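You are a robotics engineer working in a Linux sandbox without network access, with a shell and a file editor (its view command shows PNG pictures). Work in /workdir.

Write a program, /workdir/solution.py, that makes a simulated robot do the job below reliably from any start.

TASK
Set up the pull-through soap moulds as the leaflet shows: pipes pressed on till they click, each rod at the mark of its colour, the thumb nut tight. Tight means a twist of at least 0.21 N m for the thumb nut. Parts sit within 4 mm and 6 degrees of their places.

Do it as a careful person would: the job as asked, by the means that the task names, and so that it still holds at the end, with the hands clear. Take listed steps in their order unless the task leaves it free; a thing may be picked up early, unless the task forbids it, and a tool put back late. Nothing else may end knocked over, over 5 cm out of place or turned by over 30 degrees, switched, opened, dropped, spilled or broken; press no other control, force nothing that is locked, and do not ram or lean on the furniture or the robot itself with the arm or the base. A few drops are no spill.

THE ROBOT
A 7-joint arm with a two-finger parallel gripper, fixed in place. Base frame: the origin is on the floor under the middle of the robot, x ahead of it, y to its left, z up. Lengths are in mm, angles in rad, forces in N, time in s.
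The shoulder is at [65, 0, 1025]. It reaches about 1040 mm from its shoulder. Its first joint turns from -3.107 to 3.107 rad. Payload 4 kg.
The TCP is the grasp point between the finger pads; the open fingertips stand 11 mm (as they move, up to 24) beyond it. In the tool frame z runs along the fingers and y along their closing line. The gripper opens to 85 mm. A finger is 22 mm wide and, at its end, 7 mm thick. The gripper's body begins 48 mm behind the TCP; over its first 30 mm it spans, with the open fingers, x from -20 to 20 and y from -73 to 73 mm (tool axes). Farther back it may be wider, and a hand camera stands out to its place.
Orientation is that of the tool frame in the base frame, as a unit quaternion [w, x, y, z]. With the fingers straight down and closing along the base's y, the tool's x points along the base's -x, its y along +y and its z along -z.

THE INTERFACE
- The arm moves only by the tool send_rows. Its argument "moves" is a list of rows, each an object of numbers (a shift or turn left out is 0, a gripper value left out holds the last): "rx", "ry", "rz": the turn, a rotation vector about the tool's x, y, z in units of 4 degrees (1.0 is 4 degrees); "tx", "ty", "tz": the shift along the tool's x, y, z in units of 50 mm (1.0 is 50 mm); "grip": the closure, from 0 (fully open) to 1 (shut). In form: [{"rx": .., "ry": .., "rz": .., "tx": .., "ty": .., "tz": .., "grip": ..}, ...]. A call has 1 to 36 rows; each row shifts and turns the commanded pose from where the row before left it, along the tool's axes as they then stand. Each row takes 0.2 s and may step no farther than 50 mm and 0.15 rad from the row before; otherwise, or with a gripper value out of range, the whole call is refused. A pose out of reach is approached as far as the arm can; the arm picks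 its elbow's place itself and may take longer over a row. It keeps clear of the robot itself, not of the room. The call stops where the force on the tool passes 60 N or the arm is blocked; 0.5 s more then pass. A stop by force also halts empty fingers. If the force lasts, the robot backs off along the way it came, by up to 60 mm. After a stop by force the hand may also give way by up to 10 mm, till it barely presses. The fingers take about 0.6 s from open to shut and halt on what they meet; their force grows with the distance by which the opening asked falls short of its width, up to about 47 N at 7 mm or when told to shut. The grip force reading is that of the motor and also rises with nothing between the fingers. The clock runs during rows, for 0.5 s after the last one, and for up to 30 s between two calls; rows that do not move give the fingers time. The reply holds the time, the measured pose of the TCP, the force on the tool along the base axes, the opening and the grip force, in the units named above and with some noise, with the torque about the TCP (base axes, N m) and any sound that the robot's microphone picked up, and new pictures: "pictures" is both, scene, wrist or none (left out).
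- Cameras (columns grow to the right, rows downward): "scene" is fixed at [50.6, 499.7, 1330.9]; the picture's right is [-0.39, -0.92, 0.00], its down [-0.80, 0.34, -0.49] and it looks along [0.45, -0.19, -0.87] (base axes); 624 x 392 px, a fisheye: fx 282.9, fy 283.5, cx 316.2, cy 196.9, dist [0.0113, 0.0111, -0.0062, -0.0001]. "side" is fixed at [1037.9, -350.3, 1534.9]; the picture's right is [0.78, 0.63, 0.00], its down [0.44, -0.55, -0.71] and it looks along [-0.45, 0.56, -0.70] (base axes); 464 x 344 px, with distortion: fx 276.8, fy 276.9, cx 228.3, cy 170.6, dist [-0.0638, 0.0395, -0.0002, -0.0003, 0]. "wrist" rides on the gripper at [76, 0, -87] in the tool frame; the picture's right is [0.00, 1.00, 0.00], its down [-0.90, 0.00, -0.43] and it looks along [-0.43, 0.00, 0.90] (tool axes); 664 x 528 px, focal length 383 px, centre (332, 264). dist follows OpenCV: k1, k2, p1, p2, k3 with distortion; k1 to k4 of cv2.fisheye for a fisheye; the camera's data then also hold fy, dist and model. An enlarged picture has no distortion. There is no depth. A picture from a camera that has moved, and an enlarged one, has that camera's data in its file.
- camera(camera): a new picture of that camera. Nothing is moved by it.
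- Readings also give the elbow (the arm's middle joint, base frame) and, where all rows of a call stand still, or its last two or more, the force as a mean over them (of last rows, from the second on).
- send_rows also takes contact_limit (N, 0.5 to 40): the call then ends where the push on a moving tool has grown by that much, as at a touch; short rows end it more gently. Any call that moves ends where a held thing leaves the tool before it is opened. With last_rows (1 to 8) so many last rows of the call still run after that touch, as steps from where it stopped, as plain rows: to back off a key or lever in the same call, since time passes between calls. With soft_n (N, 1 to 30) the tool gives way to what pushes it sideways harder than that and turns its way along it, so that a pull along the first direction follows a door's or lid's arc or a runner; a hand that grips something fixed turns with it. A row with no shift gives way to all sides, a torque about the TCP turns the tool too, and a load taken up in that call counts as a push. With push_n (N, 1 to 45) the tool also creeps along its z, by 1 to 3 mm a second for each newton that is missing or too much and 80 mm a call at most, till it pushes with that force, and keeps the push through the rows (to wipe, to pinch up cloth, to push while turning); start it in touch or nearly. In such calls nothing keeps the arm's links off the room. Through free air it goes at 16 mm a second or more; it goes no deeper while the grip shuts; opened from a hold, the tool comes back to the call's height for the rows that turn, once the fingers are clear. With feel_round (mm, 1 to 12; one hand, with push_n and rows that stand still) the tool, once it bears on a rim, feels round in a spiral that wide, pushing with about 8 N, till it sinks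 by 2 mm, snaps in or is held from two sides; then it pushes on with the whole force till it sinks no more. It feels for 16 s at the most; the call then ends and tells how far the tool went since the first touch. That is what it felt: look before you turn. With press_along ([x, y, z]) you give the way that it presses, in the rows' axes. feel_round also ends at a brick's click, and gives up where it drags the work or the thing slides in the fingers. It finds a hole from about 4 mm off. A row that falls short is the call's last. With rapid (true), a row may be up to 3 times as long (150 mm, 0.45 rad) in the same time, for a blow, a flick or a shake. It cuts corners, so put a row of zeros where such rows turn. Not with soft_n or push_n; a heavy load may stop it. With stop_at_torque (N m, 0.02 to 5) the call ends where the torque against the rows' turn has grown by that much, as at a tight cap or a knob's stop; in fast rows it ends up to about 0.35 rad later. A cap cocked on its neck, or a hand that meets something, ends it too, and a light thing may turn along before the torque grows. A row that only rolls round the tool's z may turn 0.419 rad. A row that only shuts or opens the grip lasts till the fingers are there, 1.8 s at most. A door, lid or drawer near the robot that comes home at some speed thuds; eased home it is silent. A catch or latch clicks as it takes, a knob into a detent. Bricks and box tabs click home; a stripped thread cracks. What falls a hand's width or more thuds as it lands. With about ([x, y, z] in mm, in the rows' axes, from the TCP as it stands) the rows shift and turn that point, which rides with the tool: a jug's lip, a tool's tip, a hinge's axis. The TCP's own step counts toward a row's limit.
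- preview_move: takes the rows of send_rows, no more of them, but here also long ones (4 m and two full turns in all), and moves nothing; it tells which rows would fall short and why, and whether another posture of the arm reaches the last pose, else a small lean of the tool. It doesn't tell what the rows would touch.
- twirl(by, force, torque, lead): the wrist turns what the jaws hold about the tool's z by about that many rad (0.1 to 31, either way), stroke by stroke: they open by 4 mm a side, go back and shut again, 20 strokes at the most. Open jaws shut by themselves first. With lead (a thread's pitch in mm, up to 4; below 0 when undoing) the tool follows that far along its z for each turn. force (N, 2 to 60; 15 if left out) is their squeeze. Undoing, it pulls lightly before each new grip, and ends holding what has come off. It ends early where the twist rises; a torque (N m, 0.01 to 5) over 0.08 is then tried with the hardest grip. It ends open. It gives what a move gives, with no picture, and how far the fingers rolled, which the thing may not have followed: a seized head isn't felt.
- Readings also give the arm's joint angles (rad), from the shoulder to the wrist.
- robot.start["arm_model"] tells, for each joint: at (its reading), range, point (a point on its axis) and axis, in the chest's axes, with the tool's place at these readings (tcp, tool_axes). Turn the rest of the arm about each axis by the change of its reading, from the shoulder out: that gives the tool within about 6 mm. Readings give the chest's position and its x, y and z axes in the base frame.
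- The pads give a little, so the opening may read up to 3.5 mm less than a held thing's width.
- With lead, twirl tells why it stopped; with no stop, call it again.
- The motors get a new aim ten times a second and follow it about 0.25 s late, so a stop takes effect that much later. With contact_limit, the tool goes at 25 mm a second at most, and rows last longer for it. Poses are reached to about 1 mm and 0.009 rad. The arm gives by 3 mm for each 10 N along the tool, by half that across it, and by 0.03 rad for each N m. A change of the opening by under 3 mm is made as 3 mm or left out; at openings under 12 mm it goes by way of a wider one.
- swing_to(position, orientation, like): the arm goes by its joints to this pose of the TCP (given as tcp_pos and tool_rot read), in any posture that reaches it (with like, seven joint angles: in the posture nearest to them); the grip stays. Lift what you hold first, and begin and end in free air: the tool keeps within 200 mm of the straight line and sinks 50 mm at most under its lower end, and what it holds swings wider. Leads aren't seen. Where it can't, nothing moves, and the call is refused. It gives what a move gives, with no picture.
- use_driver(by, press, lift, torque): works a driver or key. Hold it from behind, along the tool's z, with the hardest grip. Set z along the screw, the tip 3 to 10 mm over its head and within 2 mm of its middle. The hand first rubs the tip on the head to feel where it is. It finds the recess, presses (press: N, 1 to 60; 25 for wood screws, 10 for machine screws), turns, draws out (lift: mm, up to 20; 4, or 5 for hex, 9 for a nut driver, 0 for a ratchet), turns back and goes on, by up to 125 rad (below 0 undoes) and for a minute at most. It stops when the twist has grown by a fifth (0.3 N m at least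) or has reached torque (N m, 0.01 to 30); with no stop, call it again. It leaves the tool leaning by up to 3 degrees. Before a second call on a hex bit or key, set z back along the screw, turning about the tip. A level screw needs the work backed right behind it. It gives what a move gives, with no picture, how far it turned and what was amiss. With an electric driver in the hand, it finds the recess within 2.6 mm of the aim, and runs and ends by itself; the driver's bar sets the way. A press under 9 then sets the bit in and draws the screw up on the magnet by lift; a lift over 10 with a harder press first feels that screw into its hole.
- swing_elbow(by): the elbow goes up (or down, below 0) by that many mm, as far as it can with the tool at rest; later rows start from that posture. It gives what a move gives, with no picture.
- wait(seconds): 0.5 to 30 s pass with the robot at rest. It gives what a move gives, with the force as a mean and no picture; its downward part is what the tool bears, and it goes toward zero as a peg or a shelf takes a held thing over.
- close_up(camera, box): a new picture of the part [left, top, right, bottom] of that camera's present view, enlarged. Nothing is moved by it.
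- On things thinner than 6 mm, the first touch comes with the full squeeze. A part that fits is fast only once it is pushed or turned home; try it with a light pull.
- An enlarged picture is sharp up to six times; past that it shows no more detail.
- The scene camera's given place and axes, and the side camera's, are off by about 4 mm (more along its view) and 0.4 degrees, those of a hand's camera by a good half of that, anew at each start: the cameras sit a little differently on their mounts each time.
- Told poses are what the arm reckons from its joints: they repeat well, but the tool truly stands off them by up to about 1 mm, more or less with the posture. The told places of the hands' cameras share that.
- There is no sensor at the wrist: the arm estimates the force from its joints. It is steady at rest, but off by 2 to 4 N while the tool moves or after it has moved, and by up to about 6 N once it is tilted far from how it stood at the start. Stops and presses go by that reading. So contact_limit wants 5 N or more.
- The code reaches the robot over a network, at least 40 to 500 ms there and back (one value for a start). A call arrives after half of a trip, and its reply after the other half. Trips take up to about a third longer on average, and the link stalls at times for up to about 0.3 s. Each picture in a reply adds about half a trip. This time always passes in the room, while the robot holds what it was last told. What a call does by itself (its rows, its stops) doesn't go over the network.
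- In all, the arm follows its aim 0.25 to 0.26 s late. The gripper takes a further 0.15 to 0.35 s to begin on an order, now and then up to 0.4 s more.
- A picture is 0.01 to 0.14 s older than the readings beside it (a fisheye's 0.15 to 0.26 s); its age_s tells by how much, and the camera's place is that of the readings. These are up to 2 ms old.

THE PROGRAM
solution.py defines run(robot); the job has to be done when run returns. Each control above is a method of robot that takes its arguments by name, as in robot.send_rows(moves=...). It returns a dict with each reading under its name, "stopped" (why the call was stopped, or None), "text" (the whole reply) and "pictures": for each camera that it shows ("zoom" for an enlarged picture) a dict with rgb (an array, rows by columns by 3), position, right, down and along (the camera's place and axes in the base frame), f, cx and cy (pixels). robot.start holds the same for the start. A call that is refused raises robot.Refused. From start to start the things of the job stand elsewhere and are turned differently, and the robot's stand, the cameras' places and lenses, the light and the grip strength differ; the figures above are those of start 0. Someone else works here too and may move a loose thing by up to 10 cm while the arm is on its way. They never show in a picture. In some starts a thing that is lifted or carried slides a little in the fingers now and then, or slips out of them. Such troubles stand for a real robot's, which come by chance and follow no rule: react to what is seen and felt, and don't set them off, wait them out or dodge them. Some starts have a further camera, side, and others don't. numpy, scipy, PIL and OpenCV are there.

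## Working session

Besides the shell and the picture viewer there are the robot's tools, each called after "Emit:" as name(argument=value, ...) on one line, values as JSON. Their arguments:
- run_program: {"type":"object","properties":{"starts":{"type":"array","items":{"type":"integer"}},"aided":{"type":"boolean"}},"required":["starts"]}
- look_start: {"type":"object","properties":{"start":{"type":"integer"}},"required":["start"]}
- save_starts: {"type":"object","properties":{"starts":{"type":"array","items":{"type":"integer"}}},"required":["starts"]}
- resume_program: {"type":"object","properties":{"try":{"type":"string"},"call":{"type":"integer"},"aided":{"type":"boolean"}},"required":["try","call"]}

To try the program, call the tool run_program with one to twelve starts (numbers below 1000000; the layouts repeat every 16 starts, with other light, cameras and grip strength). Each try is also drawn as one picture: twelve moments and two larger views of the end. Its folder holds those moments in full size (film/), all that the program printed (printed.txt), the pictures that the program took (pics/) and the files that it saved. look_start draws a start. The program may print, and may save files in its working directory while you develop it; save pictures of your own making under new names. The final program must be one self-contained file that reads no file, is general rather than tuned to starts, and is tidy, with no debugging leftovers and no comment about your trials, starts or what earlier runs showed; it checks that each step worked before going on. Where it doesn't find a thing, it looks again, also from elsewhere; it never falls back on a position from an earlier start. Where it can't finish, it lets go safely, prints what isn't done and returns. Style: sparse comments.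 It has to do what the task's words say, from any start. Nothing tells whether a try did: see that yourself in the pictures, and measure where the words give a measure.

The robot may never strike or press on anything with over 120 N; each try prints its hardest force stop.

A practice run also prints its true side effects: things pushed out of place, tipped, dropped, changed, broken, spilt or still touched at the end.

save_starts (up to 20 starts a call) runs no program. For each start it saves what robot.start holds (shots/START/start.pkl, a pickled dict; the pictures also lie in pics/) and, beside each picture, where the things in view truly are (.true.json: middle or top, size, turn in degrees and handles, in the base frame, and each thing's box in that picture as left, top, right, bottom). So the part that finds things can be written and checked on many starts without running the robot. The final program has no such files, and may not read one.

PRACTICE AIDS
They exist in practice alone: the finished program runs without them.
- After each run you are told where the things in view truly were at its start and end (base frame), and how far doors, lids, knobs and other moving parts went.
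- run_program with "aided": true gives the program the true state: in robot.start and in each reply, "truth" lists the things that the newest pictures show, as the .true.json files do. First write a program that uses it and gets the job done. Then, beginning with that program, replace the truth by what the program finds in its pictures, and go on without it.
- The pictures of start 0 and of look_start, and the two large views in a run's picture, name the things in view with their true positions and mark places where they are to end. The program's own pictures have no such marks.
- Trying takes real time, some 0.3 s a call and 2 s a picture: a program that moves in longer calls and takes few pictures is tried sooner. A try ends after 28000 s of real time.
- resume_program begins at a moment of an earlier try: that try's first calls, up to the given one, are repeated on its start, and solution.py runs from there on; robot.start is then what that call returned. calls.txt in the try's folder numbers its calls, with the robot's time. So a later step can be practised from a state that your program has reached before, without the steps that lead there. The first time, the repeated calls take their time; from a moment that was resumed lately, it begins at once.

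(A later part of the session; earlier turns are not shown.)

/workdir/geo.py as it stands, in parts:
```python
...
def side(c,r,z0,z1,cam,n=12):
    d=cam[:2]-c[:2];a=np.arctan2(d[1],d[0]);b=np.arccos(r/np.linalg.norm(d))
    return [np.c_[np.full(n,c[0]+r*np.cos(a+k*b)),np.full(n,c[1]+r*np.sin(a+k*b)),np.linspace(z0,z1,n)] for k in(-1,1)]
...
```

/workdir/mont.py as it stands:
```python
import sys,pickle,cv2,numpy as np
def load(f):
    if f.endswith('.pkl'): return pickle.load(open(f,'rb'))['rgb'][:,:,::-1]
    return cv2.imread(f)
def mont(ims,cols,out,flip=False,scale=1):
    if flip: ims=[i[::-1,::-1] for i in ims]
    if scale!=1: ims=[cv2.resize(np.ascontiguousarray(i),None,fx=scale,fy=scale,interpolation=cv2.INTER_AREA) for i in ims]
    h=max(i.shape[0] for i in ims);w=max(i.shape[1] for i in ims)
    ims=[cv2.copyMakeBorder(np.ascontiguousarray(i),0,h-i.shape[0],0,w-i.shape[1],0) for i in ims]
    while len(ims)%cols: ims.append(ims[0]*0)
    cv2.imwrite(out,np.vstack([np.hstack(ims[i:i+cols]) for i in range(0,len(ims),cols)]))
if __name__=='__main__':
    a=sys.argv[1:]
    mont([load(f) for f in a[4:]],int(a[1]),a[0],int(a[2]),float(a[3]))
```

Emit:
run_program(starts=[16], aided=true)

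```text
start 16: the program crashed; ended at 7 s after 5 calls; force stops 0; side effects: none; picture: runs/009_start16/film.png
truly, at the start (base frame, mm): column stand middle [515.0, 408.0, 832.0], turned -45.0 degrees; pipe bung middle [315.0, 345.0, 755.0], turned -38.0 degrees; pipe bung middle [386.0, 508.0, 755.0], turned 9.0 degrees; pipe bung middle [79.0, 642.0, 755.0], turned 13.0 degrees; pink pull rod middle [737.0, 154.0, 822.0], turned -50.0 degrees; green pull rod middle [693.0, 341.0, 814.0], turned 148.0 degrees; brown pull rod middle [860.0, -28.0, 755.0], turned -138.0 degrees; three-armed yoke middle [619.0, 74.0, 764.0], turned -50.0 degrees; clear pipe middle [212.0, 477.0, 776.0], turned 83.0 degrees; clear pipe middle [192.0, 580.0, 808.0], turned -45.0 degrees; clear pipe middle [292.0, 644.0, 776.0], turned -169.0 degrees; thumb nut middle [693.0, 19.0, 758.0], turned -50.0 degrees; pipe board middle [227.0, 545.0, 744.0], turned -45.0 degrees; pull rod board middle [660.0, 89.0, 749.0], turned -50.0 degrees
truly, at the end (base frame, mm): column stand middle [515.0, 408.0, 832.0], turned -45.0 degrees; pipe bung middle [315.0, 345.0, 755.0], turned -38.0 degrees; pipe bung middle [386.0, 508.0, 755.0], turned 9.0 degrees; pipe bung middle [79.0, 642.0, 755.0], turned 13.0 degrees; pink pull rod middle [737.0, 154.0, 822.0], turned -50.0 degrees; green pull rod middle [693.0, 341.0, 814.0], turned 148.0 degrees; brown pull rod middle [860.0, -28.0, 755.0], turned -138.0 degrees; three-armed yoke middle [619.0, 74.0, 764.0], turned -50.0 degrees; clear pipe middle [212.0, 477.0, 776.0], turned 83.0 degrees; clear pipe middle [192.0, 580.0, 808.0], turned -45.0 degrees; clear pipe middle [292.0, 644.0, 776.0], turned -169.0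 degrees; thumb nut middle [693.0, 19.0, 758.0], turned -50.0 degrees; pipe board middle [227.0, 545.0, 744.0], turned -45.0 degrees
go [ 374.5  283.9 1130. ] err [-0.6 -0.3  0.7] rot [ 0.11 -0.11  0.  ] F [1.0, 1.8, 0.1] w 85.1 t 1.4  
REFUSED it found no way there; nothing moved [ 0.61  0.27 -0.18  1.28  0.04  1.6   2.37] [ 1.83  0.07  0.    1.54 -0.    1.11 -0.  ] dev 69.0 sink 0.0
swing [ 292.7  370.9 1131.5] err [0.4 0.2 0.2] [-0.07  0.21 -0.03] dq [-0.03  0.01 -0.03 -0.01  0.01  0.01 -0.  ] dt 2.8 
swing [ 186.2  431.5 1135.2] err [-0.4 -0.  -0.2] [-0.14 -0.04  0.19] dq [-0.06  0.01 -0.07 -0.01  0.02  0.   -0.01] dt 2.5 
Traceback (most recent call last):
  File "solution.py", line 90, in swing
    try: return _swing(a,p,R)
                ~~~~~~^^^^^^^
  File "solution.py", line 78, in swing
    r=a.take(a.r.swing_to(position=[float(x) for x in p],orientation=R2q(R),like=[float(x) for x in q]))
             ~~~~~~~~~~~~^^^^^^^^^^^^^^^^^^^^^^^^^^^^^^^^^^^^^^^^^^^^^^^^^^^^^^^^^^^^^^^^^^^^^^^^^^^^^^
Refused: it found no way there; nothing moved

During handling of the above exception, another exception occurred:

Traceback (most recent call last):
  File "solution.py", line 113, in run
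    swing(a,[60+470*np.cos(az),470*np.sin(az),1150],orient(az0+d,24,0));snap('survey')
    ~~~~~^^^^^^^^^^^^^^^^^^^^^^^^^^^^^^^^^^^^^^^^^^^^^^^^^^^^^^^^^^^^^^
  File "solution.py", line 95, in swing
    pp,RR,_,_=K.fk(q0+(q-q0)*t);_swing(a,pp,RR,like=q0+(q-q0)*t)
                                ~~~~~~^^^^^^^^^^^^^^^^^^^^^^^^^^
  File "solution.py", line 78, in swing
    r=a.take(a.r.swing_to(position=[float(x) for x in p],orientation=R2q(R),like=[float(x) for x in q]))
             ~~~~~~~~~~~~^^^^^^^^^^^^^^^^^^^^^^^^^^^^^^^^^^^^^^^^^^^^^^^^^^^^^^^^^^^^^^^^^^^^^^^^^^^^^^
Refused: it found no way there; nothing moved
```

```bash
cd /workdir; grep -E -A2 'REFUSED|Refused' runs/009*/printed.txt | cut -c1-220
```

```text
REFUSED it found no way there; nothing moved [ 0.61  0.27 -0.18  1.28  0.04  1.6   2.37] [ 1.83  0.07  0.    1.54 -0.    1.11 -0.  ] dev 69.0 sink 0.0
swing [ 292.7  370.9 1131.5] err [0.4 0.2 0.2] [-0.07  0.21 -0.03] dq [-0.03  0.01 -0.03 -0.01  0.01  0.01 -0.  ] dt 2.8 
swing [ 186.2  431.5 1135.2] err [-0.4 -0.  -0.2] [-0.14 -0.04  0.19] dq [-0.06  0.01 -0.07 -0.01  0.02  0.   -0.01] dt 2.5 
--
Refused: it found no way there; nothing moved

During handling of the above exception, another exception occurred:
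--
Refused: it found no way there; nothing moved
```

```bash
cd /workdir; cat > g3.py <<'E'
import pickle,cv2,numpy as np,json,glob
from mont import mont
def proj(p,P):
    q=(np.array(P,float)-p['position'])@np.c_[p['right'],p['down'],p['along']]
    K=np.array([[p['f'],0,p['cx']],[0,p.get('fy',p['f']),p['cy']],[0,0,1]])
    if p.get('model')=='fisheye':
        r=np.hypot(q[:,0],q[:,1]);th=np.arctan2(r,q[:,2]);d=p['dist'];td=th*(1+d[0]*th**2+d[1]*th**4+d[2]*th**6+d[3]*th**8)
        return q[:,:2]/r[:,None]*td[:,None]*[K[0,0],K[1,1]]+K[:2,2]
    return cv2.projectPoints(q,np.zeros(3),np.zeros(3),K,np.array(p['dist'],float))[0][:,0]
if __name__=='__main__':
  ims=[]
  for s in range(12):
    d=pickle.load(open(f'shots/{s}/start.pkl','rb'));p=d['pictures']['side'];im=p['rgb'][:,:,::-1].copy()
    c=d['pictures']['scene']['position'];u=proj(p,[c])[0];cv2.circle(im,(int(u[0]),int(u[1])),5,(0,0,255),1)
    cv2.putText(im,f'{s} {c.round()} {p["position"].round()}',(2,335),0,.42,(0,255,255));ims.append(im)
  mont(ims,4,'v/a.png')
  for f in sorted(glob.glob('runs/00[78]*/pics/000_scene.json')): print(f[5:16],json.load(open(f))['position'],len(glob.glob(f[:-14]+'*side.json')),end='; ')
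E
python3 g3.py
```

```text
007_start16 [399.7, 499.7, 1490.8] 1; 007_start17 [220.3, -498.8, 1331.9] 1; 007_start18 [50.9, 499.9, 1330.1] 1; 007_start19 [400.7, -649.4, 1491.1] 1; 007_start20 [400.6, -499.0, 1331.4] 1; 007_start21 [399.4, -499.1, 1331.6] 1; 007_start22 [50.7, 500.2, 1490.9] 1; 007_start23 [221.1, -649.7, 1491.4] 1; 008_start24 [400.7, -649.7, 1331.0] 1; 008_start25 [220.7, -499.0, 1468.5] 1; 008_start26 [399.8, 499.4, 1490.8] 1; 008_start27 [50.6, 650.3, 1330.8] 1; 008_start28 [221.1, -499.3, 1331.6] 1; 008_start29 [50.1, 498.9, 1331.5] 1; 008_start30 [400.6, -499.6, 1490.9] 1; 008_start31 [220.7, -500.0, 1491.0] 1; 
```

View /workdir/v/a.png

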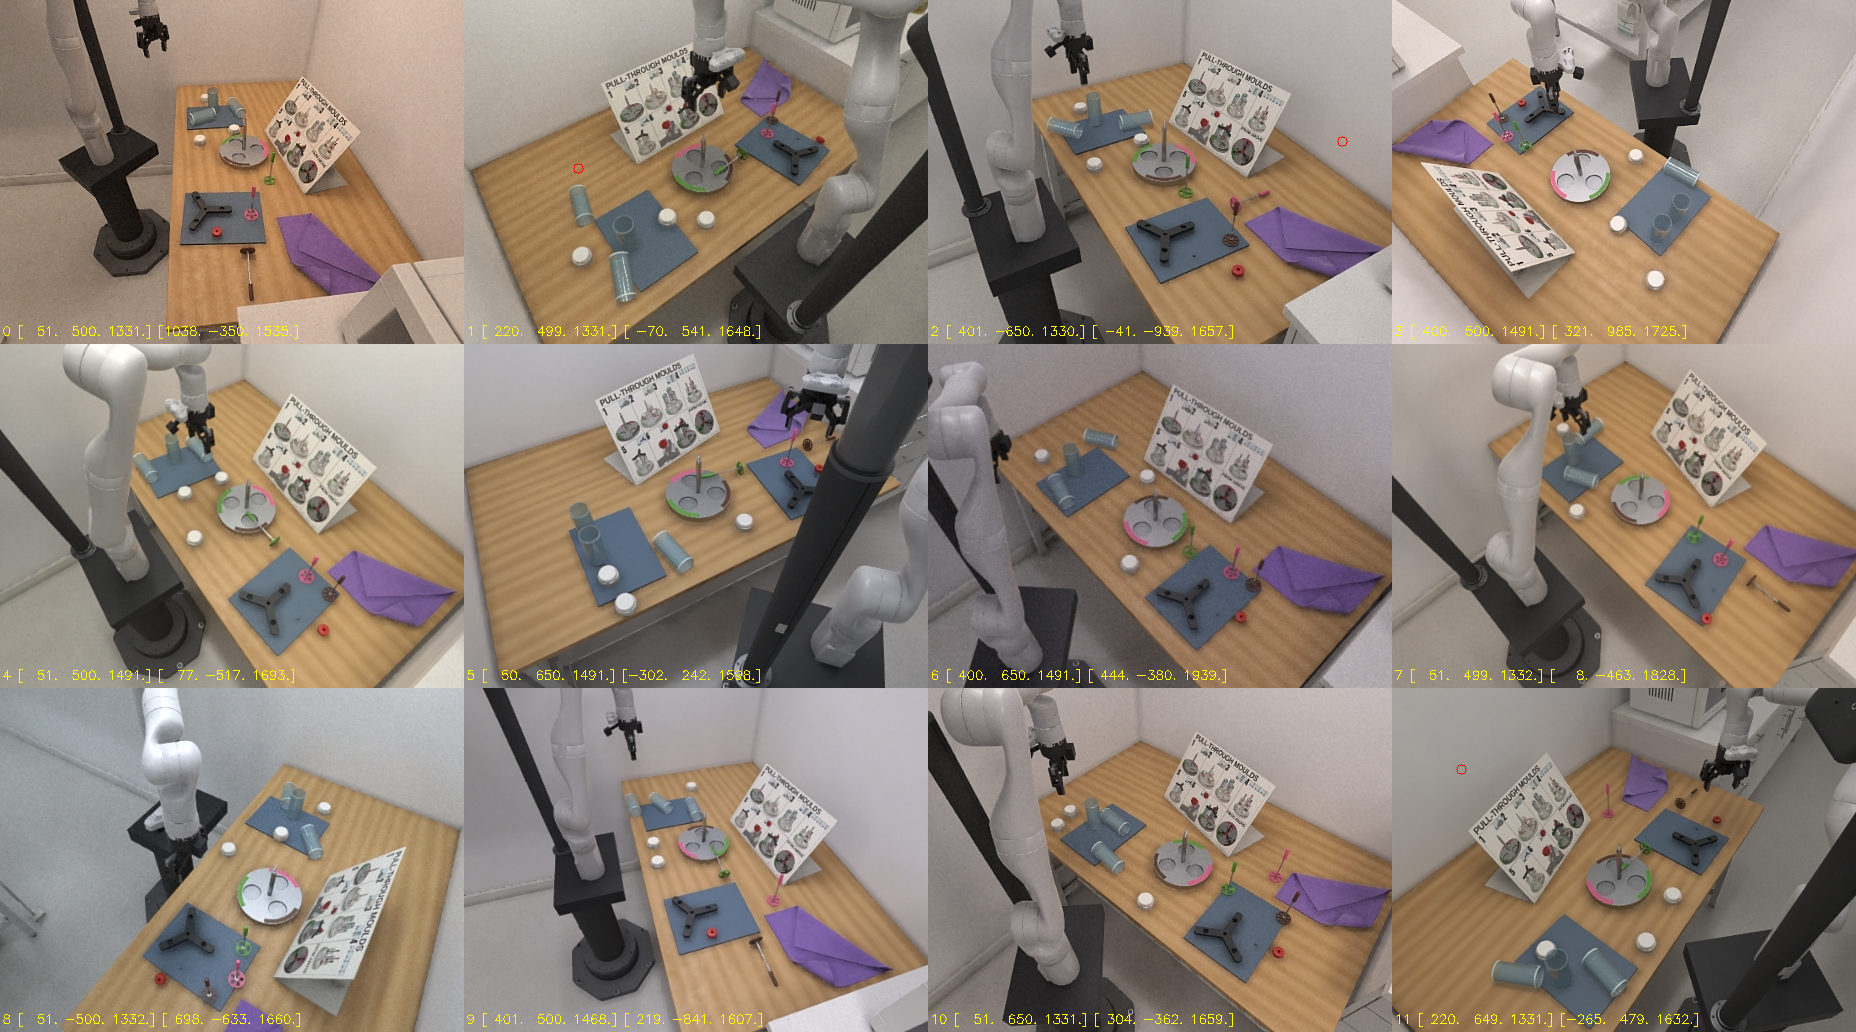

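```bash
cd /workdir; cat > g4.py <<'E'
from g3 import *
from scipy.optimize import least_squares
D={s:pickle.load(open(f'shots/{s}/start.pkl','rb'))['pictures'] for s in range(16)}
def tri(obs,x0):
    r=least_squares(lambda x:np.concatenate([proj(D[s][c],[x])[0]-u for s,c,u in obs]),x0);print(r.x.round(),r.fun.round());return r.x
tri([(0,'side',(118,133)),(2,'side',(975-928,208)),(3,'side',(1693-1392,110)),(7,'side',(1473-1392,577-344)),(9,'side',(554-464,843-688))],[-70,100,750])
tri([(7,'scene',(1138-624,425-392)),(15,'scene',(680-624,415-392))],[-70,100,1600])
ims=[]
for s,c in [(7,'scene'),(15,'scene'),(11,'scene'),(14,'scene'),(0,'side'),(9,'side')]:
    im=D[s][c]['rgb'][:,:,::-1].copy()
    for z in range(750,1800,50):
        u=proj(D[s][c],[[-75,125,z]])[0];cv2.circle(im,(int(u[0]),int(u[1])),2,(0,0,255) if z%250 else (0,255,0),-1)
    ims.append(im)
mont(ims,3,'v/a.png',0,.8)
E
python3 g4.py
```

```text
[-63. 173. 742.] [ 1. -4. -2. -1. -1. -1. -2.  2.  7.  4.]
[-1.000e+00  1.520e+02  1.504e+03] [-4. -3. -6.  7.]
```

View /workdir/v/a.png

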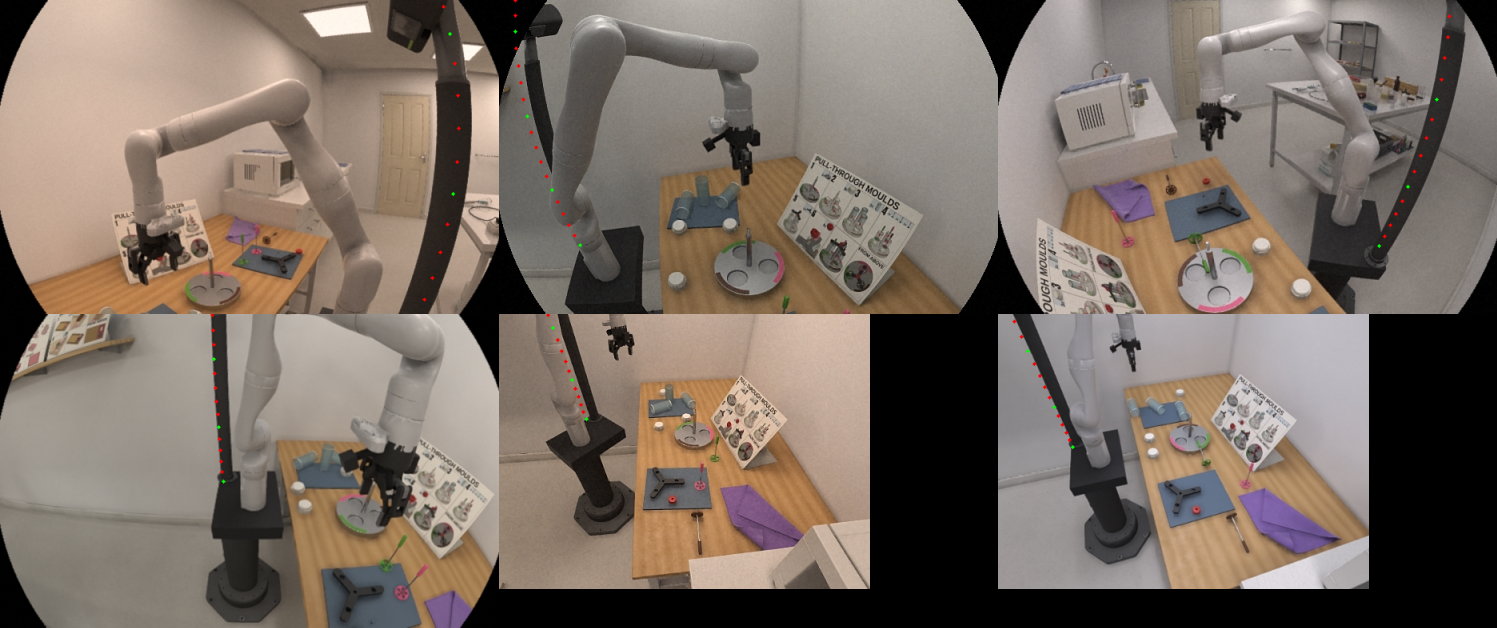

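```bash
mkdir -p /workdir/src; cd /workdir/src; cat > a_shapes.py <<'E'
"""Sets up the pull-through soap moulds: bungs, pipes, rods, yoke, thumb nut.

Lengths are in mm. A pose is a 4x4 matrix. A part's frame has its origin in the
middle of its underside and z along its axis, as it stands in the finished mould.
"""
import itertools
from dataclasses import dataclass, field

import cv2
import numpy as np
from numpy.linalg import inv, norm
from scipy.spatial.transform import Rotation

UP = np.array([0.0, 0.0, 1.0])
THIRDS = np.radians([0, 120, 240])
COLOURS = ("brown", "pink", "green")

BENCH_GUESS = 740.0
BOARD = 8.0
STAND_TOP, SOCKET_FLOOR, SOCKET_RING = 24.0, 16.0, 58.0
SHOULDER_Z, STUD_TOP, PITCH = 155.0, 183.0, 1.25
LEAFLET_LEAN = np.radians(27)


class Trouble(Exception):
    """A step did not work out."""


# ---------------------------------------------------------------- poses

def pose(turn=None, at=(0, 0, 0)):
    out = np.eye(4)
    if turn is not None:
        out[:3, :3] = turn
    out[:3, 3] = at
    return out


def shift(x=0.0, y=0.0, z=0.0):
    return pose(at=(x, y, z))


def spin(axis, angle):
    i, j = {"x": (1, 2), "y": (2, 0), "z": (0, 1)}[axis]
    out = np.eye(4)
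    out[i, i] = out[j, j] = np.cos(angle)
    out[j, i], out[i, j] = np.sin(angle), -np.sin(angle)
    return out


def apply(frame, points):
    return np.asarray(points, float) @ frame[:3, :3].T + frame[:3, 3]


def unit(v):
    return v / (norm(v, axis=-1, keepdims=True) + 1e-12)


def heading(angle):
    return np.stack([np.cos(angle), np.sin(angle), np.zeros_like(angle)], -1)


def rotvec(turn):
    return Rotation.from_matrix(turn).as_rotvec()


def turn_of(vector):
    return Rotation.from_rotvec(vector).as_matrix()


def blend(a, b, share):
    turn = a[:3, :3] @ turn_of(share * rotvec(a[:3, :3].T @ b[:3, :3]))
    return pose(turn, a[:3, 3] + share * (b[:3, 3] - a[:3, 3]))


def tilt(frame):
    return np.degrees(np.arccos(np.clip(frame[2, 2], -1, 1)))


def levelled(frame):
    """The frame turned the shortest way till its z points up."""
    axis = unit(np.cross(frame[:3, 2], UP))
    return pose(turn_of(axis * np.radians(tilt(frame))) @ frame[:3, :3], frame[:3, 3])


# ---------------------------------------------------------------- solids

def cylinder(radius, z0, z1, x=0.0, y=0.0):
    """A solid: middle, half sizes, turn about z, and whether it is round."""
    return [x, y, (z0 + z1) / 2, radius, radius, (z1 - z0) / 2, 0, 1]


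def box(x0, x1, y0, y1, z0, z1, angle=0.0):
    middle = apply(spin("z", angle), [(x0 + x1) / 2, (y0 + y1) / 2, (z0 + z1) / 2])
    return [*middle, abs(x1 - x0) / 2, abs(y1 - y0) / 2, abs(z1 - z0) / 2, angle, 0]


def in_axes_of(solids, v):
    c, s = np.cos(solids[:, 6]), np.sin(solids[:, 6])
    return v[..., 0] * c + v[..., 1] * s, v[..., 1] * c - v[..., 0] * s, v[..., 2] + 0 * c


def distance(solids, points):
    """The least signed distance of the points from the solids."""
    if not len(points):
        return np.inf
    x, y, z = in_axes_of(solids, points[:, None] - solids[:, :3])
    is_round = solids[:, 7] > 0
    gaps = np.stack([np.where(is_round, np.hypot(x, y), abs(x)) - solids[:, 3],
                     np.where(is_round, -1e3, abs(y) - solids[:, 4]), abs(z) - solids[:, 5]])
    return float((norm(np.maximum(gaps, 0), axis=0) + np.minimum(gaps.max(0), 0)).min())


def shadowed(solids, points, eye, inset=0.5):
    """Which points the solids hide from the eye."""
    start = in_axes_of(solids, points[:, None] - solids[:, :3])
    way = [w + 1e-9 for w in in_axes_of(solids, (eye - points)[:, None])]
    half = solids[:, 3:6].T - inset
    ends = np.sort([[(k * h - s) / w for s, w, h in zip(start, way, half)] for k in (-1, 1)], 0)
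    enter, leave = ends[0].max(0), ends[1].min(0)
    a, b = way[0] ** 2 + way[1] ** 2, start[0] * way[0] + start[1] * way[1]
    root = np.sqrt(np.maximum(b * b - a * (start[0] ** 2 + start[1] ** 2 - half[0] ** 2), 0))
    is_round = solids[:, 7] > 0
    enter = np.where(is_round, np.maximum(enter, (-b - root) / a), enter)
    leave = np.where(is_round, np.minimum(leave, (-b + root) / a), leave)
    return (np.maximum(enter, 0) < np.minimum(leave, 1)).any(1)


def skin(solids, step=8.0):
    """Points spread over the surfaces of the solids."""
    out = []
    for *middle, hx, hy, hz, angle, is_round in solids:
        xs, ys, zs = (np.linspace(-h, h, int(2 * h / step) + 2) for h in (hx, hy, hz))
        grid = np.stack(np.meshgrid(xs, ys, zs), -1).reshape(-1, 3)
        if is_round:
            ring = hx * heading(np.linspace(0, 2 * np.pi, int(8 * hx / step) + 5)[:-1])
            caps = grid[(abs(grid[:, 2]) == hz) & (norm(grid[:, :2], axis=1) < hx)]
            grid = np.vstack([caps] + [ring + UP * z for z in zs])
        else:
            grid = grid[(abs(grid) == (hx, hy, hz)).any(1)]
        out.append(apply(shift(*middle) @ spin("z", angle), grid))
    return np.vstack(out)


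SOLIDS = {kind: np.array(solids, float) for kind, solids in {
    "stand": [cylinder(106, 0, SOCKET_FLOOR), cylinder(8, SOCKET_FLOOR, SHOULDER_Z),
              cylinder(4, SHOULDER_Z, STUD_TOP), cylinder(106, SOCKET_FLOOR, STAND_TOP)],
    "bung": [cylinder(28, 0, 18), cylinder(24.7, 18, 27), cylinder(22, 27, 30)],
    "pipe": [cylinder(28, 0, 120)],
    "rod": [cylinder(24, 0, 4), cylinder(2.5, 4, 104), cylinder(6, 104, 145), cylinder(3, 145, 149)],
    "yoke": [box(0, 92, -12, 12, 0, 12, a) for a in THIRDS],
    "nut": [cylinder(9, 0, 7), cylinder(16, 7, 20)],
    "leaflet": [box(-210, 210, -297, 0, -3, 0)],
}.items()}
SKINS = {kind: skin(solids, 16 if kind == "leaflet" else 8) for kind, solids in SOLIDS.items()}


@dataclass(eq=False)
class Thing:
    kind: str
    frame: np.ndarray
    colour: str = ""
    fitted: bool = False
    score: float = 0.0
    tries: dict = field(default_factory=dict)

    @property
    def name(self):
        return f"{self.colour} {self.kind}".strip()

    @property
    def middle(self):
        points = SKINS[self.kind]
        if self.kind == "leaflet":
            return apply(self.frame, points.mean(0))
        return apply(self.frame, UP * (30 if self.kind == "stand" else points[:, 2].max() / 2))

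    def cloud(self):
        return apply(self.frame, SKINS[self.kind])


# ---------------------------------------------------------------- the hand

FULL_OPEN = 85.0


def fingertip(opening):
    """How far the fingertips stand beyond the TCP."""
    return np.sqrt(57.15 ** 2 - (opening / 2 - 6) ** 2) - 32.6


def hand_solids(opening):
    y, tip = opening / 2, fingertip(opening)
    solids = []
    for side in (-1, 1):
        solids += [box(-11, 11, side * y, side * (y + 8), tip - 14, tip),
                   box(-11, 11, side * y, side * (y + 14), tip - 38, tip - 14),
                   box(-16, 16, side * (y - 3), side * (y + 26), tip - 50, tip - 38),
                   box(-20, 20, side * (y * 0.6 - 3), side * (y * 0.6 + 48), tip - 64, tip - 50)]
    solids += [box(-20, 20, -63 - y / 4, 63 + y / 4, -92, -48), cylinder(38, -310, -92),
               box(-54, -33, -20, 20, -120, -80), box(35, 98, -22, 22, -122, -76),
               box(30, 75, -47, 47, -160, -132)]
    return np.array(solids, float)


def corners(solids):
    return skin(solids, 1e3)
E
cat > b_arm.py <<'E'


# ---------------------------------------------------------------- kinematics

SHOULDER = np.array([60.0, 0.0, 1025.0])
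UPPER_ARM, FOREARM, HAND = 420.8, 314.3, 309.5
REACH = 722.0
JOINT_ROOM = np.array([2.9, 2.05, 2.9, 2.42, 2.9, 1.93, 2.85])
SWIVELS = np.array([0, -0.2, 0.2, -0.4, 0.4, -0.6, 0.6, -0.8, 0.8])
OWN_BODY = np.array([cylinder(25, 700, 1500, -60, 170), box(-50, 25, 100, 240, 1475, 1535),
                     box(-120, 160, -130, 220, 600, 745)], float)
OWN_COLUMN = np.array([cylinder(55, 740, 1090, *SHOULDER[:2])], float)


def bearing(point):
    return np.arctan2(point[1] - SHOULDER[1], point[0] - SHOULDER[0])


def radius_of(point):
    return norm(np.asarray(point)[:2] - SHOULDER[:2])


def forward(q):
    """The tool's pose, and points along the arm from the shoulder to the TCP."""
    upper = shift(*SHOULDER) @ spin("z", q[0]) @ spin("y", q[1]) @ shift(z=UPPER_ARM)
    lower = upper @ spin("z", -q[2]) @ spin("y", q[3]) @ shift(z=FOREARM)
    tool = lower @ spin("z", -q[4]) @ spin("y", q[5]) @ spin("z", np.pi - q[6]) @ shift(z=HAND)
    joints = [SHOULDER, upper[:3, 3], lower[:3, 3], tool[:3, 3]]
    return tool, np.vstack([np.linspace(a, b, 7) for a, b in zip(joints, joints[1:])])


def clear_of_itself(q):
    spine = forward(q)[1]
    return (distance(OWN_BODY[:2], spine) > 80 and distance(OWN_BODY[2:], spine) > 40
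            and distance(OWN_COLUMN, spine[14:]) > 75)


def roll_pitch_roll(m):
    first = np.arctan2(m[1, 2], m[0, 2])
    for a in (first, first - np.copysign(np.pi, first)):
        rest = spin("z", -a)[:3, :3] @ m[:3, :3]
        yield a, np.arctan2(rest[0, 2], rest[2, 2]), np.arctan2(rest[1, 0], rest[1, 1])


def postures(tool):
    """Joint angles that reach the pose, those with the elbow highest first."""
    wrist = tool[:3, 3] - HAND * tool[:3, 2] - SHOULDER
    span = norm(wrist)
    if not 280 < span < REACH:
        return
    elbow = np.arccos((span ** 2 - UPPER_ARM ** 2 - FOREARM ** 2) / (2 * UPPER_ARM * FOREARM))
    pitch = (np.arctan2(norm(wrist[:2]), wrist[2])
             - np.arctan2(FOREARM * np.sin(elbow), UPPER_ARM + FOREARM * np.cos(elbow)))
    upright = spin("z", np.arctan2(wrist[1], wrist[0])) @ spin("y", pitch)
    for swivel in SWIVELS:
        upper = pose(turn_of(wrist / span * swivel)) @ upright
        a, b, c = min(roll_pitch_roll(upper), key=lambda e: abs(e[2]))
        rest = (upper @ spin("y", elbow))[:3, :3].T @ tool[:3, :3] * (-1, -1, 1)
        for d, e, f in sorted(roll_pitch_roll(rest), key=lambda e: abs(e[0])):
            q = np.array([a, b, -c, elbow, -d, e, -f])
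            if (abs(q) < JOINT_ROOM).all() and abs(e) > 0.2 and abs(d) < 2.2 and clear_of_itself(q):
                yield q


def posture(tool):
    return next(postures(tool), None)


def within_reach(tool):
    """The pose, drawn level towards the robot as far as its reach asks."""
    wrist = tool[:3, 3] - HAND * tool[:3, 2] - SHOULDER
    room = np.sqrt(max((REACH - 4) ** 2 - wrist[2] ** 2, 0))
    return shift(*(-unit(wrist[:2]) * max(norm(wrist[:2]) - room, 0))) @ tool


def hand_pose(at, azimuth, lean, roll=0.0):
    """Fingers down and leaning outward; with no roll the camera is on the outer side."""
    return (shift(*at) @ spin("z", azimuth) @ spin("y", -np.radians(lean))
            @ spin("z", np.radians(roll)) @ spin("x", np.pi))


# ---------------------------------------------------------------- the room

class Room:
    """What is known to stand on and around the bench."""

    def __init__(self):
        self.level = BENCH_GUESS
        self.things = []
        self.walls = np.zeros((0, 3))
        self.bare = np.zeros((0, 3))

    def all_of(self, kind):
        return [t for t in self.things if t.kind == kind]

    def obstacles(self, but=()):
        return np.vstack([self.walls] + [t.cloud() for t in self.things if t not in but])

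    def clearance(self, tool, opening, cloud, load=None):
        """How far the hand, and a load (kind, pose in the hand), keep from the cloud."""
        solids = hand_solids(opening)
        local = apply(inv(tool), cloud)
        local = local[(abs(local - (20, 0, -60)) < (190, 150, 280)).all(1)]
        gap = distance(solids, local[(abs(local - (20, 0, -140)) < (115, 110, 200)).all(1)])
        if load:
            gap = min(gap, distance(SOLIDS[load[0]], apply(inv(load[1]), local)))
        return gap

    def headroom(self, tool, opening, load=None):
        points = corners(hand_solids(opening))
        if load:
            points = np.vstack([points, apply(load[1], SKINS[load[0]])])
        return apply(tool, points)[:, 2].min() - self.level


# ---------------------------------------------------------------- the arm

class Arm:
    """Moves the robot, and keeps track of its aim and of what it holds."""

    def __init__(self, robot, room):
        self.robot, self.room = robot, room
        self.held, self.in_hand = None, None
        self.note(robot.start)
        self.aim = self.tool.copy()

    def note(self, reply):
        w, x, y, z = reply["tool_rot"]
        self.tool = pose(Rotation.from_quat([x, y, z, w]).as_matrix(), reply["tcp_pos"])
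        self.joints = np.array(reply["joint angles"])
        self.opening = reply["grip_width"]
        self.force = np.array(reply["wrist_force"])
        self.torque = np.array(reply["wrist_torque"])
        self.reply = reply
        return reply

    @property
    def load(self):
        return (self.held.kind, self.in_hand) if self.held else None

    def rows(self, moves, **options):
        return self.note(self.robot.send_rows(moves=moves, pictures="none", **options))

    def line(self, goal, step=30.0, **options):
        """Goes straight to the pose; tells whether it got there."""
        start = self.aim
        way, turn = goal[:3, 3] - start[:3, 3], rotvec(start[:3, :3].T @ goal[:3, :3])
        count = int(np.clip(np.ceil(max(norm(way) / step, norm(turn) / 0.1)), 1, 36))
        keys = ("tx", "ty", "tz", "rx", "ry", "rz")
        moves = []
        for k in range(count):
            along = blend(start, goal, k / count)[:3, :3].T @ way / 50
            moves.append(dict(zip(keys, (np.r_[along, np.degrees(turn) / 4] / count).tolist())))
        reply = self.rows(moves, **options)
        if "out of reach" in reply["text"]:
            self.aim = self.tool.copy()
            return False
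        if reply["stopped"]:
            share = (self.tool[:3, 3] - start[:3, 3]) @ way / (way @ way + 1e-9)
            self.aim = blend(start, goal, share) if norm(way) > 1 else self.tool.copy()
            return False
        self.aim = goal
        return True

    def grip(self, opening):
        closure = float(np.clip(1 - opening / FULL_OPEN, 0, 1))
        return self.rows([{"grip": closure}])

    def swing(self, goal, q):
        x, y, z, w = Rotation.from_matrix(goal[:3, :3]).as_quat().tolist()
        try:
            reply = self.robot.swing_to(position=goal[:3, 3].tolist(), orientation=[w, x, y, z],
                                        like=q.tolist())
        except self.robot.Refused:
            return False
        self.note(reply)
        self.aim = self.tool.copy() if reply["stopped"] else goal
        if reply["stopped"]:
            raise Trouble(f"the arm was stopped on its way: {reply['stopped']}")
        return True

    def passable(self, tools, cloud, margin):
        room = self.room
        return all(room.headroom(t, self.opening, self.load) > margin
                   and room.clearance(t, self.opening, cloud, self.load) > margin for t in tools)

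    def swing_is_clear(self, start, end, cloud):
        qs = np.linspace(start, end, int(abs(end - start).max() / 0.07) + 3)
        if not all(clear_of_itself(q) for q in qs[2:]):
            return False
        tools = [forward(q)[0] for q in qs]
        path = np.array([t[:3, 3] for t in tools])
        if min(path[0, 2], path[-1, 2]) - path[:, 2].min() > 30:
            return False
        if norm(path - np.linspace(path[0], path[-1], len(path)), axis=1).max() > 170:
            return False
        return self.passable(tools, cloud, 18)

    def routes(self, goal):
        """Ways to the pose: (lift, postures to swing through, pose above the goal)."""
        room = self.room
        cloud = room.obstacles(but=[self.held])
        for height in (0, 120, 170, 215, 290):
            lift, above = (t if height == 0 else within_reach(
                shift(z=max(height - room.headroom(t, self.opening, self.load), 0)) @ t)
                for t in (self.aim, goal))
            first = self.joints
            if norm(lift - self.aim) > 1:
                first = min(postures(lift), key=lambda q: norm(q - self.joints), default=None)
            if first is None or not self.passable(
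                    [blend(goal, above, s) for s in np.linspace(0.2, 1, 5)], cloud, 4):
                continue
            for last in itertools.islice(postures(above), 3):
                middle = (first + last) / 2
                for via in ([], [middle], [middle - (0, 0.3, 0, -0.2, 0, -0.1, 0)],
                            [middle + (0, 0.25, 0, -0.3, 0, 0.05, 0)]):
                    stops = [first, *via, last]
                    if all(self.swing_is_clear(a, b, cloud) for a, b in zip(stops, stops[1:])):
                        yield lift, stops[1:], above
                        break

    def travel(self, goal):
        """Goes to the pose through free air."""
        for _ in range(2):
            for lift, stops, above in itertools.islice(self.routes(goal), 4):
                if norm(lift - self.aim) > 1 and not self.line(lift):
                    break
                poses = [forward(q)[0] for q in stops[:-1]] + [above]
                if all(self.swing(t, q) for t, q in zip(poses, stops)):
                    if norm(goal - above) < 1 or self.line(goal):
                        return
                    break
        raise Trouble("found no way for the arm")
E
cd ..; cat > mk.sh <<'E'
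#!/bin/bash
# mk.sh [extra files]: concatenates src/*.py and the extras into solution.py
cd /workdir; cat src/*.py "$@" > solution.py
E
cat > e4.py <<'E'

import pickle
def run(robot):
    room=Room();a=Arm(robot,room);D=dict(start=robot.start,views=[]);T={}
    w=robot.start['pictures']['wrist']
    mount=inv(a.tool)@pose(np.c_[w['right'],w['down'],w['along']],w['position'])
    def note(r):
        for t in r.get('truth',[]): T[(t['name'],tuple(t['centre']))]=t
    def snap(tag,pt=None,size=None):
        if pt is None: r=robot.camera(camera='wrist');pic=r['pictures']['wrist']
        else:
            d=apply(inv(a.tool@mount),pt);u=383*d[0]/d[2]+332;v=383*d[1]/d[2]+264;h=size*383/d[2]/2;w=h*664/528
            r=robot.close_up(camera='wrist',box=[int(max(0,u-w)),int(max(0,v-h)),int(min(664,u+w)),int(min(528,v+h))]);pic=r['pictures']['zoom']
        note(r);D['views'].append(dict(pic,tag=tag,tool=a.tool,pt=pt,w=a.opening))
    def go(t):
        if posture(t) is None: return False
        try: a.travel(t);return True
        except Trouble as e: print(e,t[:3,3].round());return False
    note(robot.start)
    st=[t for t in robot.start['truth'] if t['name']=='column stand'][0]['centre']
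    a.line(shift(z=1130-a.aim[2,3])@a.aim)
    az0=bearing(st)
    for d in [63,42,21,0,-21,-42,-63]:
        az=az0+np.radians(d)
        if go(hand_pose(SHOULDER*[1,1,0]+470*heading(az)+UP*1150,az,24)): snap('survey')
        else: print('no survey',d)
    def look(c,lean,roll,dist):
        t=hand_pose(c,bearing(c),lean,roll);return shift(*(c-apply(t@mount,[0,0,dist])))@t
    c=np.array([st[0],st[1],790.])
    for fwd,roll in [(0,-110),(25,-90),(25,0),(40,0),(25,90),(0,110)]:
        if go(look(c,fwd,roll,370)): snap('cal',c,290)
        else: print('no cal',fwd,roll)
    rs=np.random.RandomState(int(a.reply['t']*10))
    for t in sorted(T.values(),key=lambda t:-bearing(t['centre'])):
        if 'board' in t['name'] or 'stand' in t['name'] or 'leaf' in t['name']: continue
        c=np.array(t['centre'])
        for k in range(50):
            g=look(c,rs.uniform(0,50),rs.uniform(-100,100),330+k)
            if g[2,3]>985 and go(g):
                snap(t['name'],c,130 if t['size'][2]<40 and t['size'][0]<60 else 210);break
    D['truth']=list(T.values());pickle.dump(D,open('data.pkl','wb'))
E
./mk.sh e4.py
```

```text
(no output)
```

Emit:
run_program(starts=[16], aided=true)

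```text
start 16: the program ran to its end; ended at 105 s after 47 calls; force stops 0; side effects: none; picture: runs/010_start16/film.png
truly, at the start (base frame, mm): column stand middle [515.0, 408.0, 832.0], turned -45.0 degrees; pipe bung middle [315.0, 345.0, 755.0], turned -38.0 degrees; pipe bung middle [386.0, 508.0, 755.0], turned 9.0 degrees; pipe bung middle [79.0, 642.0, 755.0], turned 13.0 degrees; pink pull rod middle [737.0, 154.0, 822.0], turned -50.0 degrees; green pull rod middle [693.0, 341.0, 814.0], turned 148.0 degrees; brown pull rod middle [860.0, -28.0, 755.0], turned -138.0 degrees; three-armed yoke middle [619.0, 74.0, 764.0], turned -50.0 degrees; clear pipe middle [212.0, 477.0, 776.0], turned 83.0 degrees; clear pipe middle [192.0, 580.0, 808.0], turned -45.0 degrees; clear pipe middle [292.0, 644.0, 776.0], turned -169.0 degrees; thumb nut middle [693.0, 19.0, 758.0], turned -50.0 degrees; pipe board middle [227.0, 545.0, 744.0], turned -45.0 degrees; pull rod board middle [660.0, 89.0, 749.0], turned -50.0 degrees
truly, at the end (base frame, mm): column stand middle [515.0, 408.0, 832.0], turned -45.0 degrees; pipe bung middle [315.0, 345.0, 755.0], turned -38.0 degrees; pipe bung middle [386.0, 508.0, 755.0], turned 9.0 degrees; pipe bung middle [79.0, 642.0, 755.0], turned 13.0 degrees; pink pull rod middle [737.0, 154.0, 822.0], turned -50.0 degrees; green pull rod middle [693.0, 341.0, 814.0], turned 148.0 degrees; brown pull rod middle [860.0, -28.0, 755.0], turned -138.0 degrees; three-armed yoke middle [619.0, 74.0, 764.0], turned -50.0 degrees; clear pipe middle [212.0, 477.0, 776.0], turned 83.0 degrees; clear pipe middle [192.0, 580.0, 808.0], turned -45.0 degrees; clear pipe middle [292.0, 644.0, 776.0], turned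 -169.0 degrees; thumb nut middle [693.0, 19.0, 758.0], turned -50.0 degrees; pull rod board middle [660.0, 89.0, 749.0], turned -50.0 degrees; face cloth middle [1010.0, 177.0, 747.0], its own corners [[1038.0, 133.0, 748.0], [1219.0, 190.0, 764.0], [933.0, 133.0, 748.0], [811.0, 203.0, 743.0]], 61% lying open
no survey 63
```

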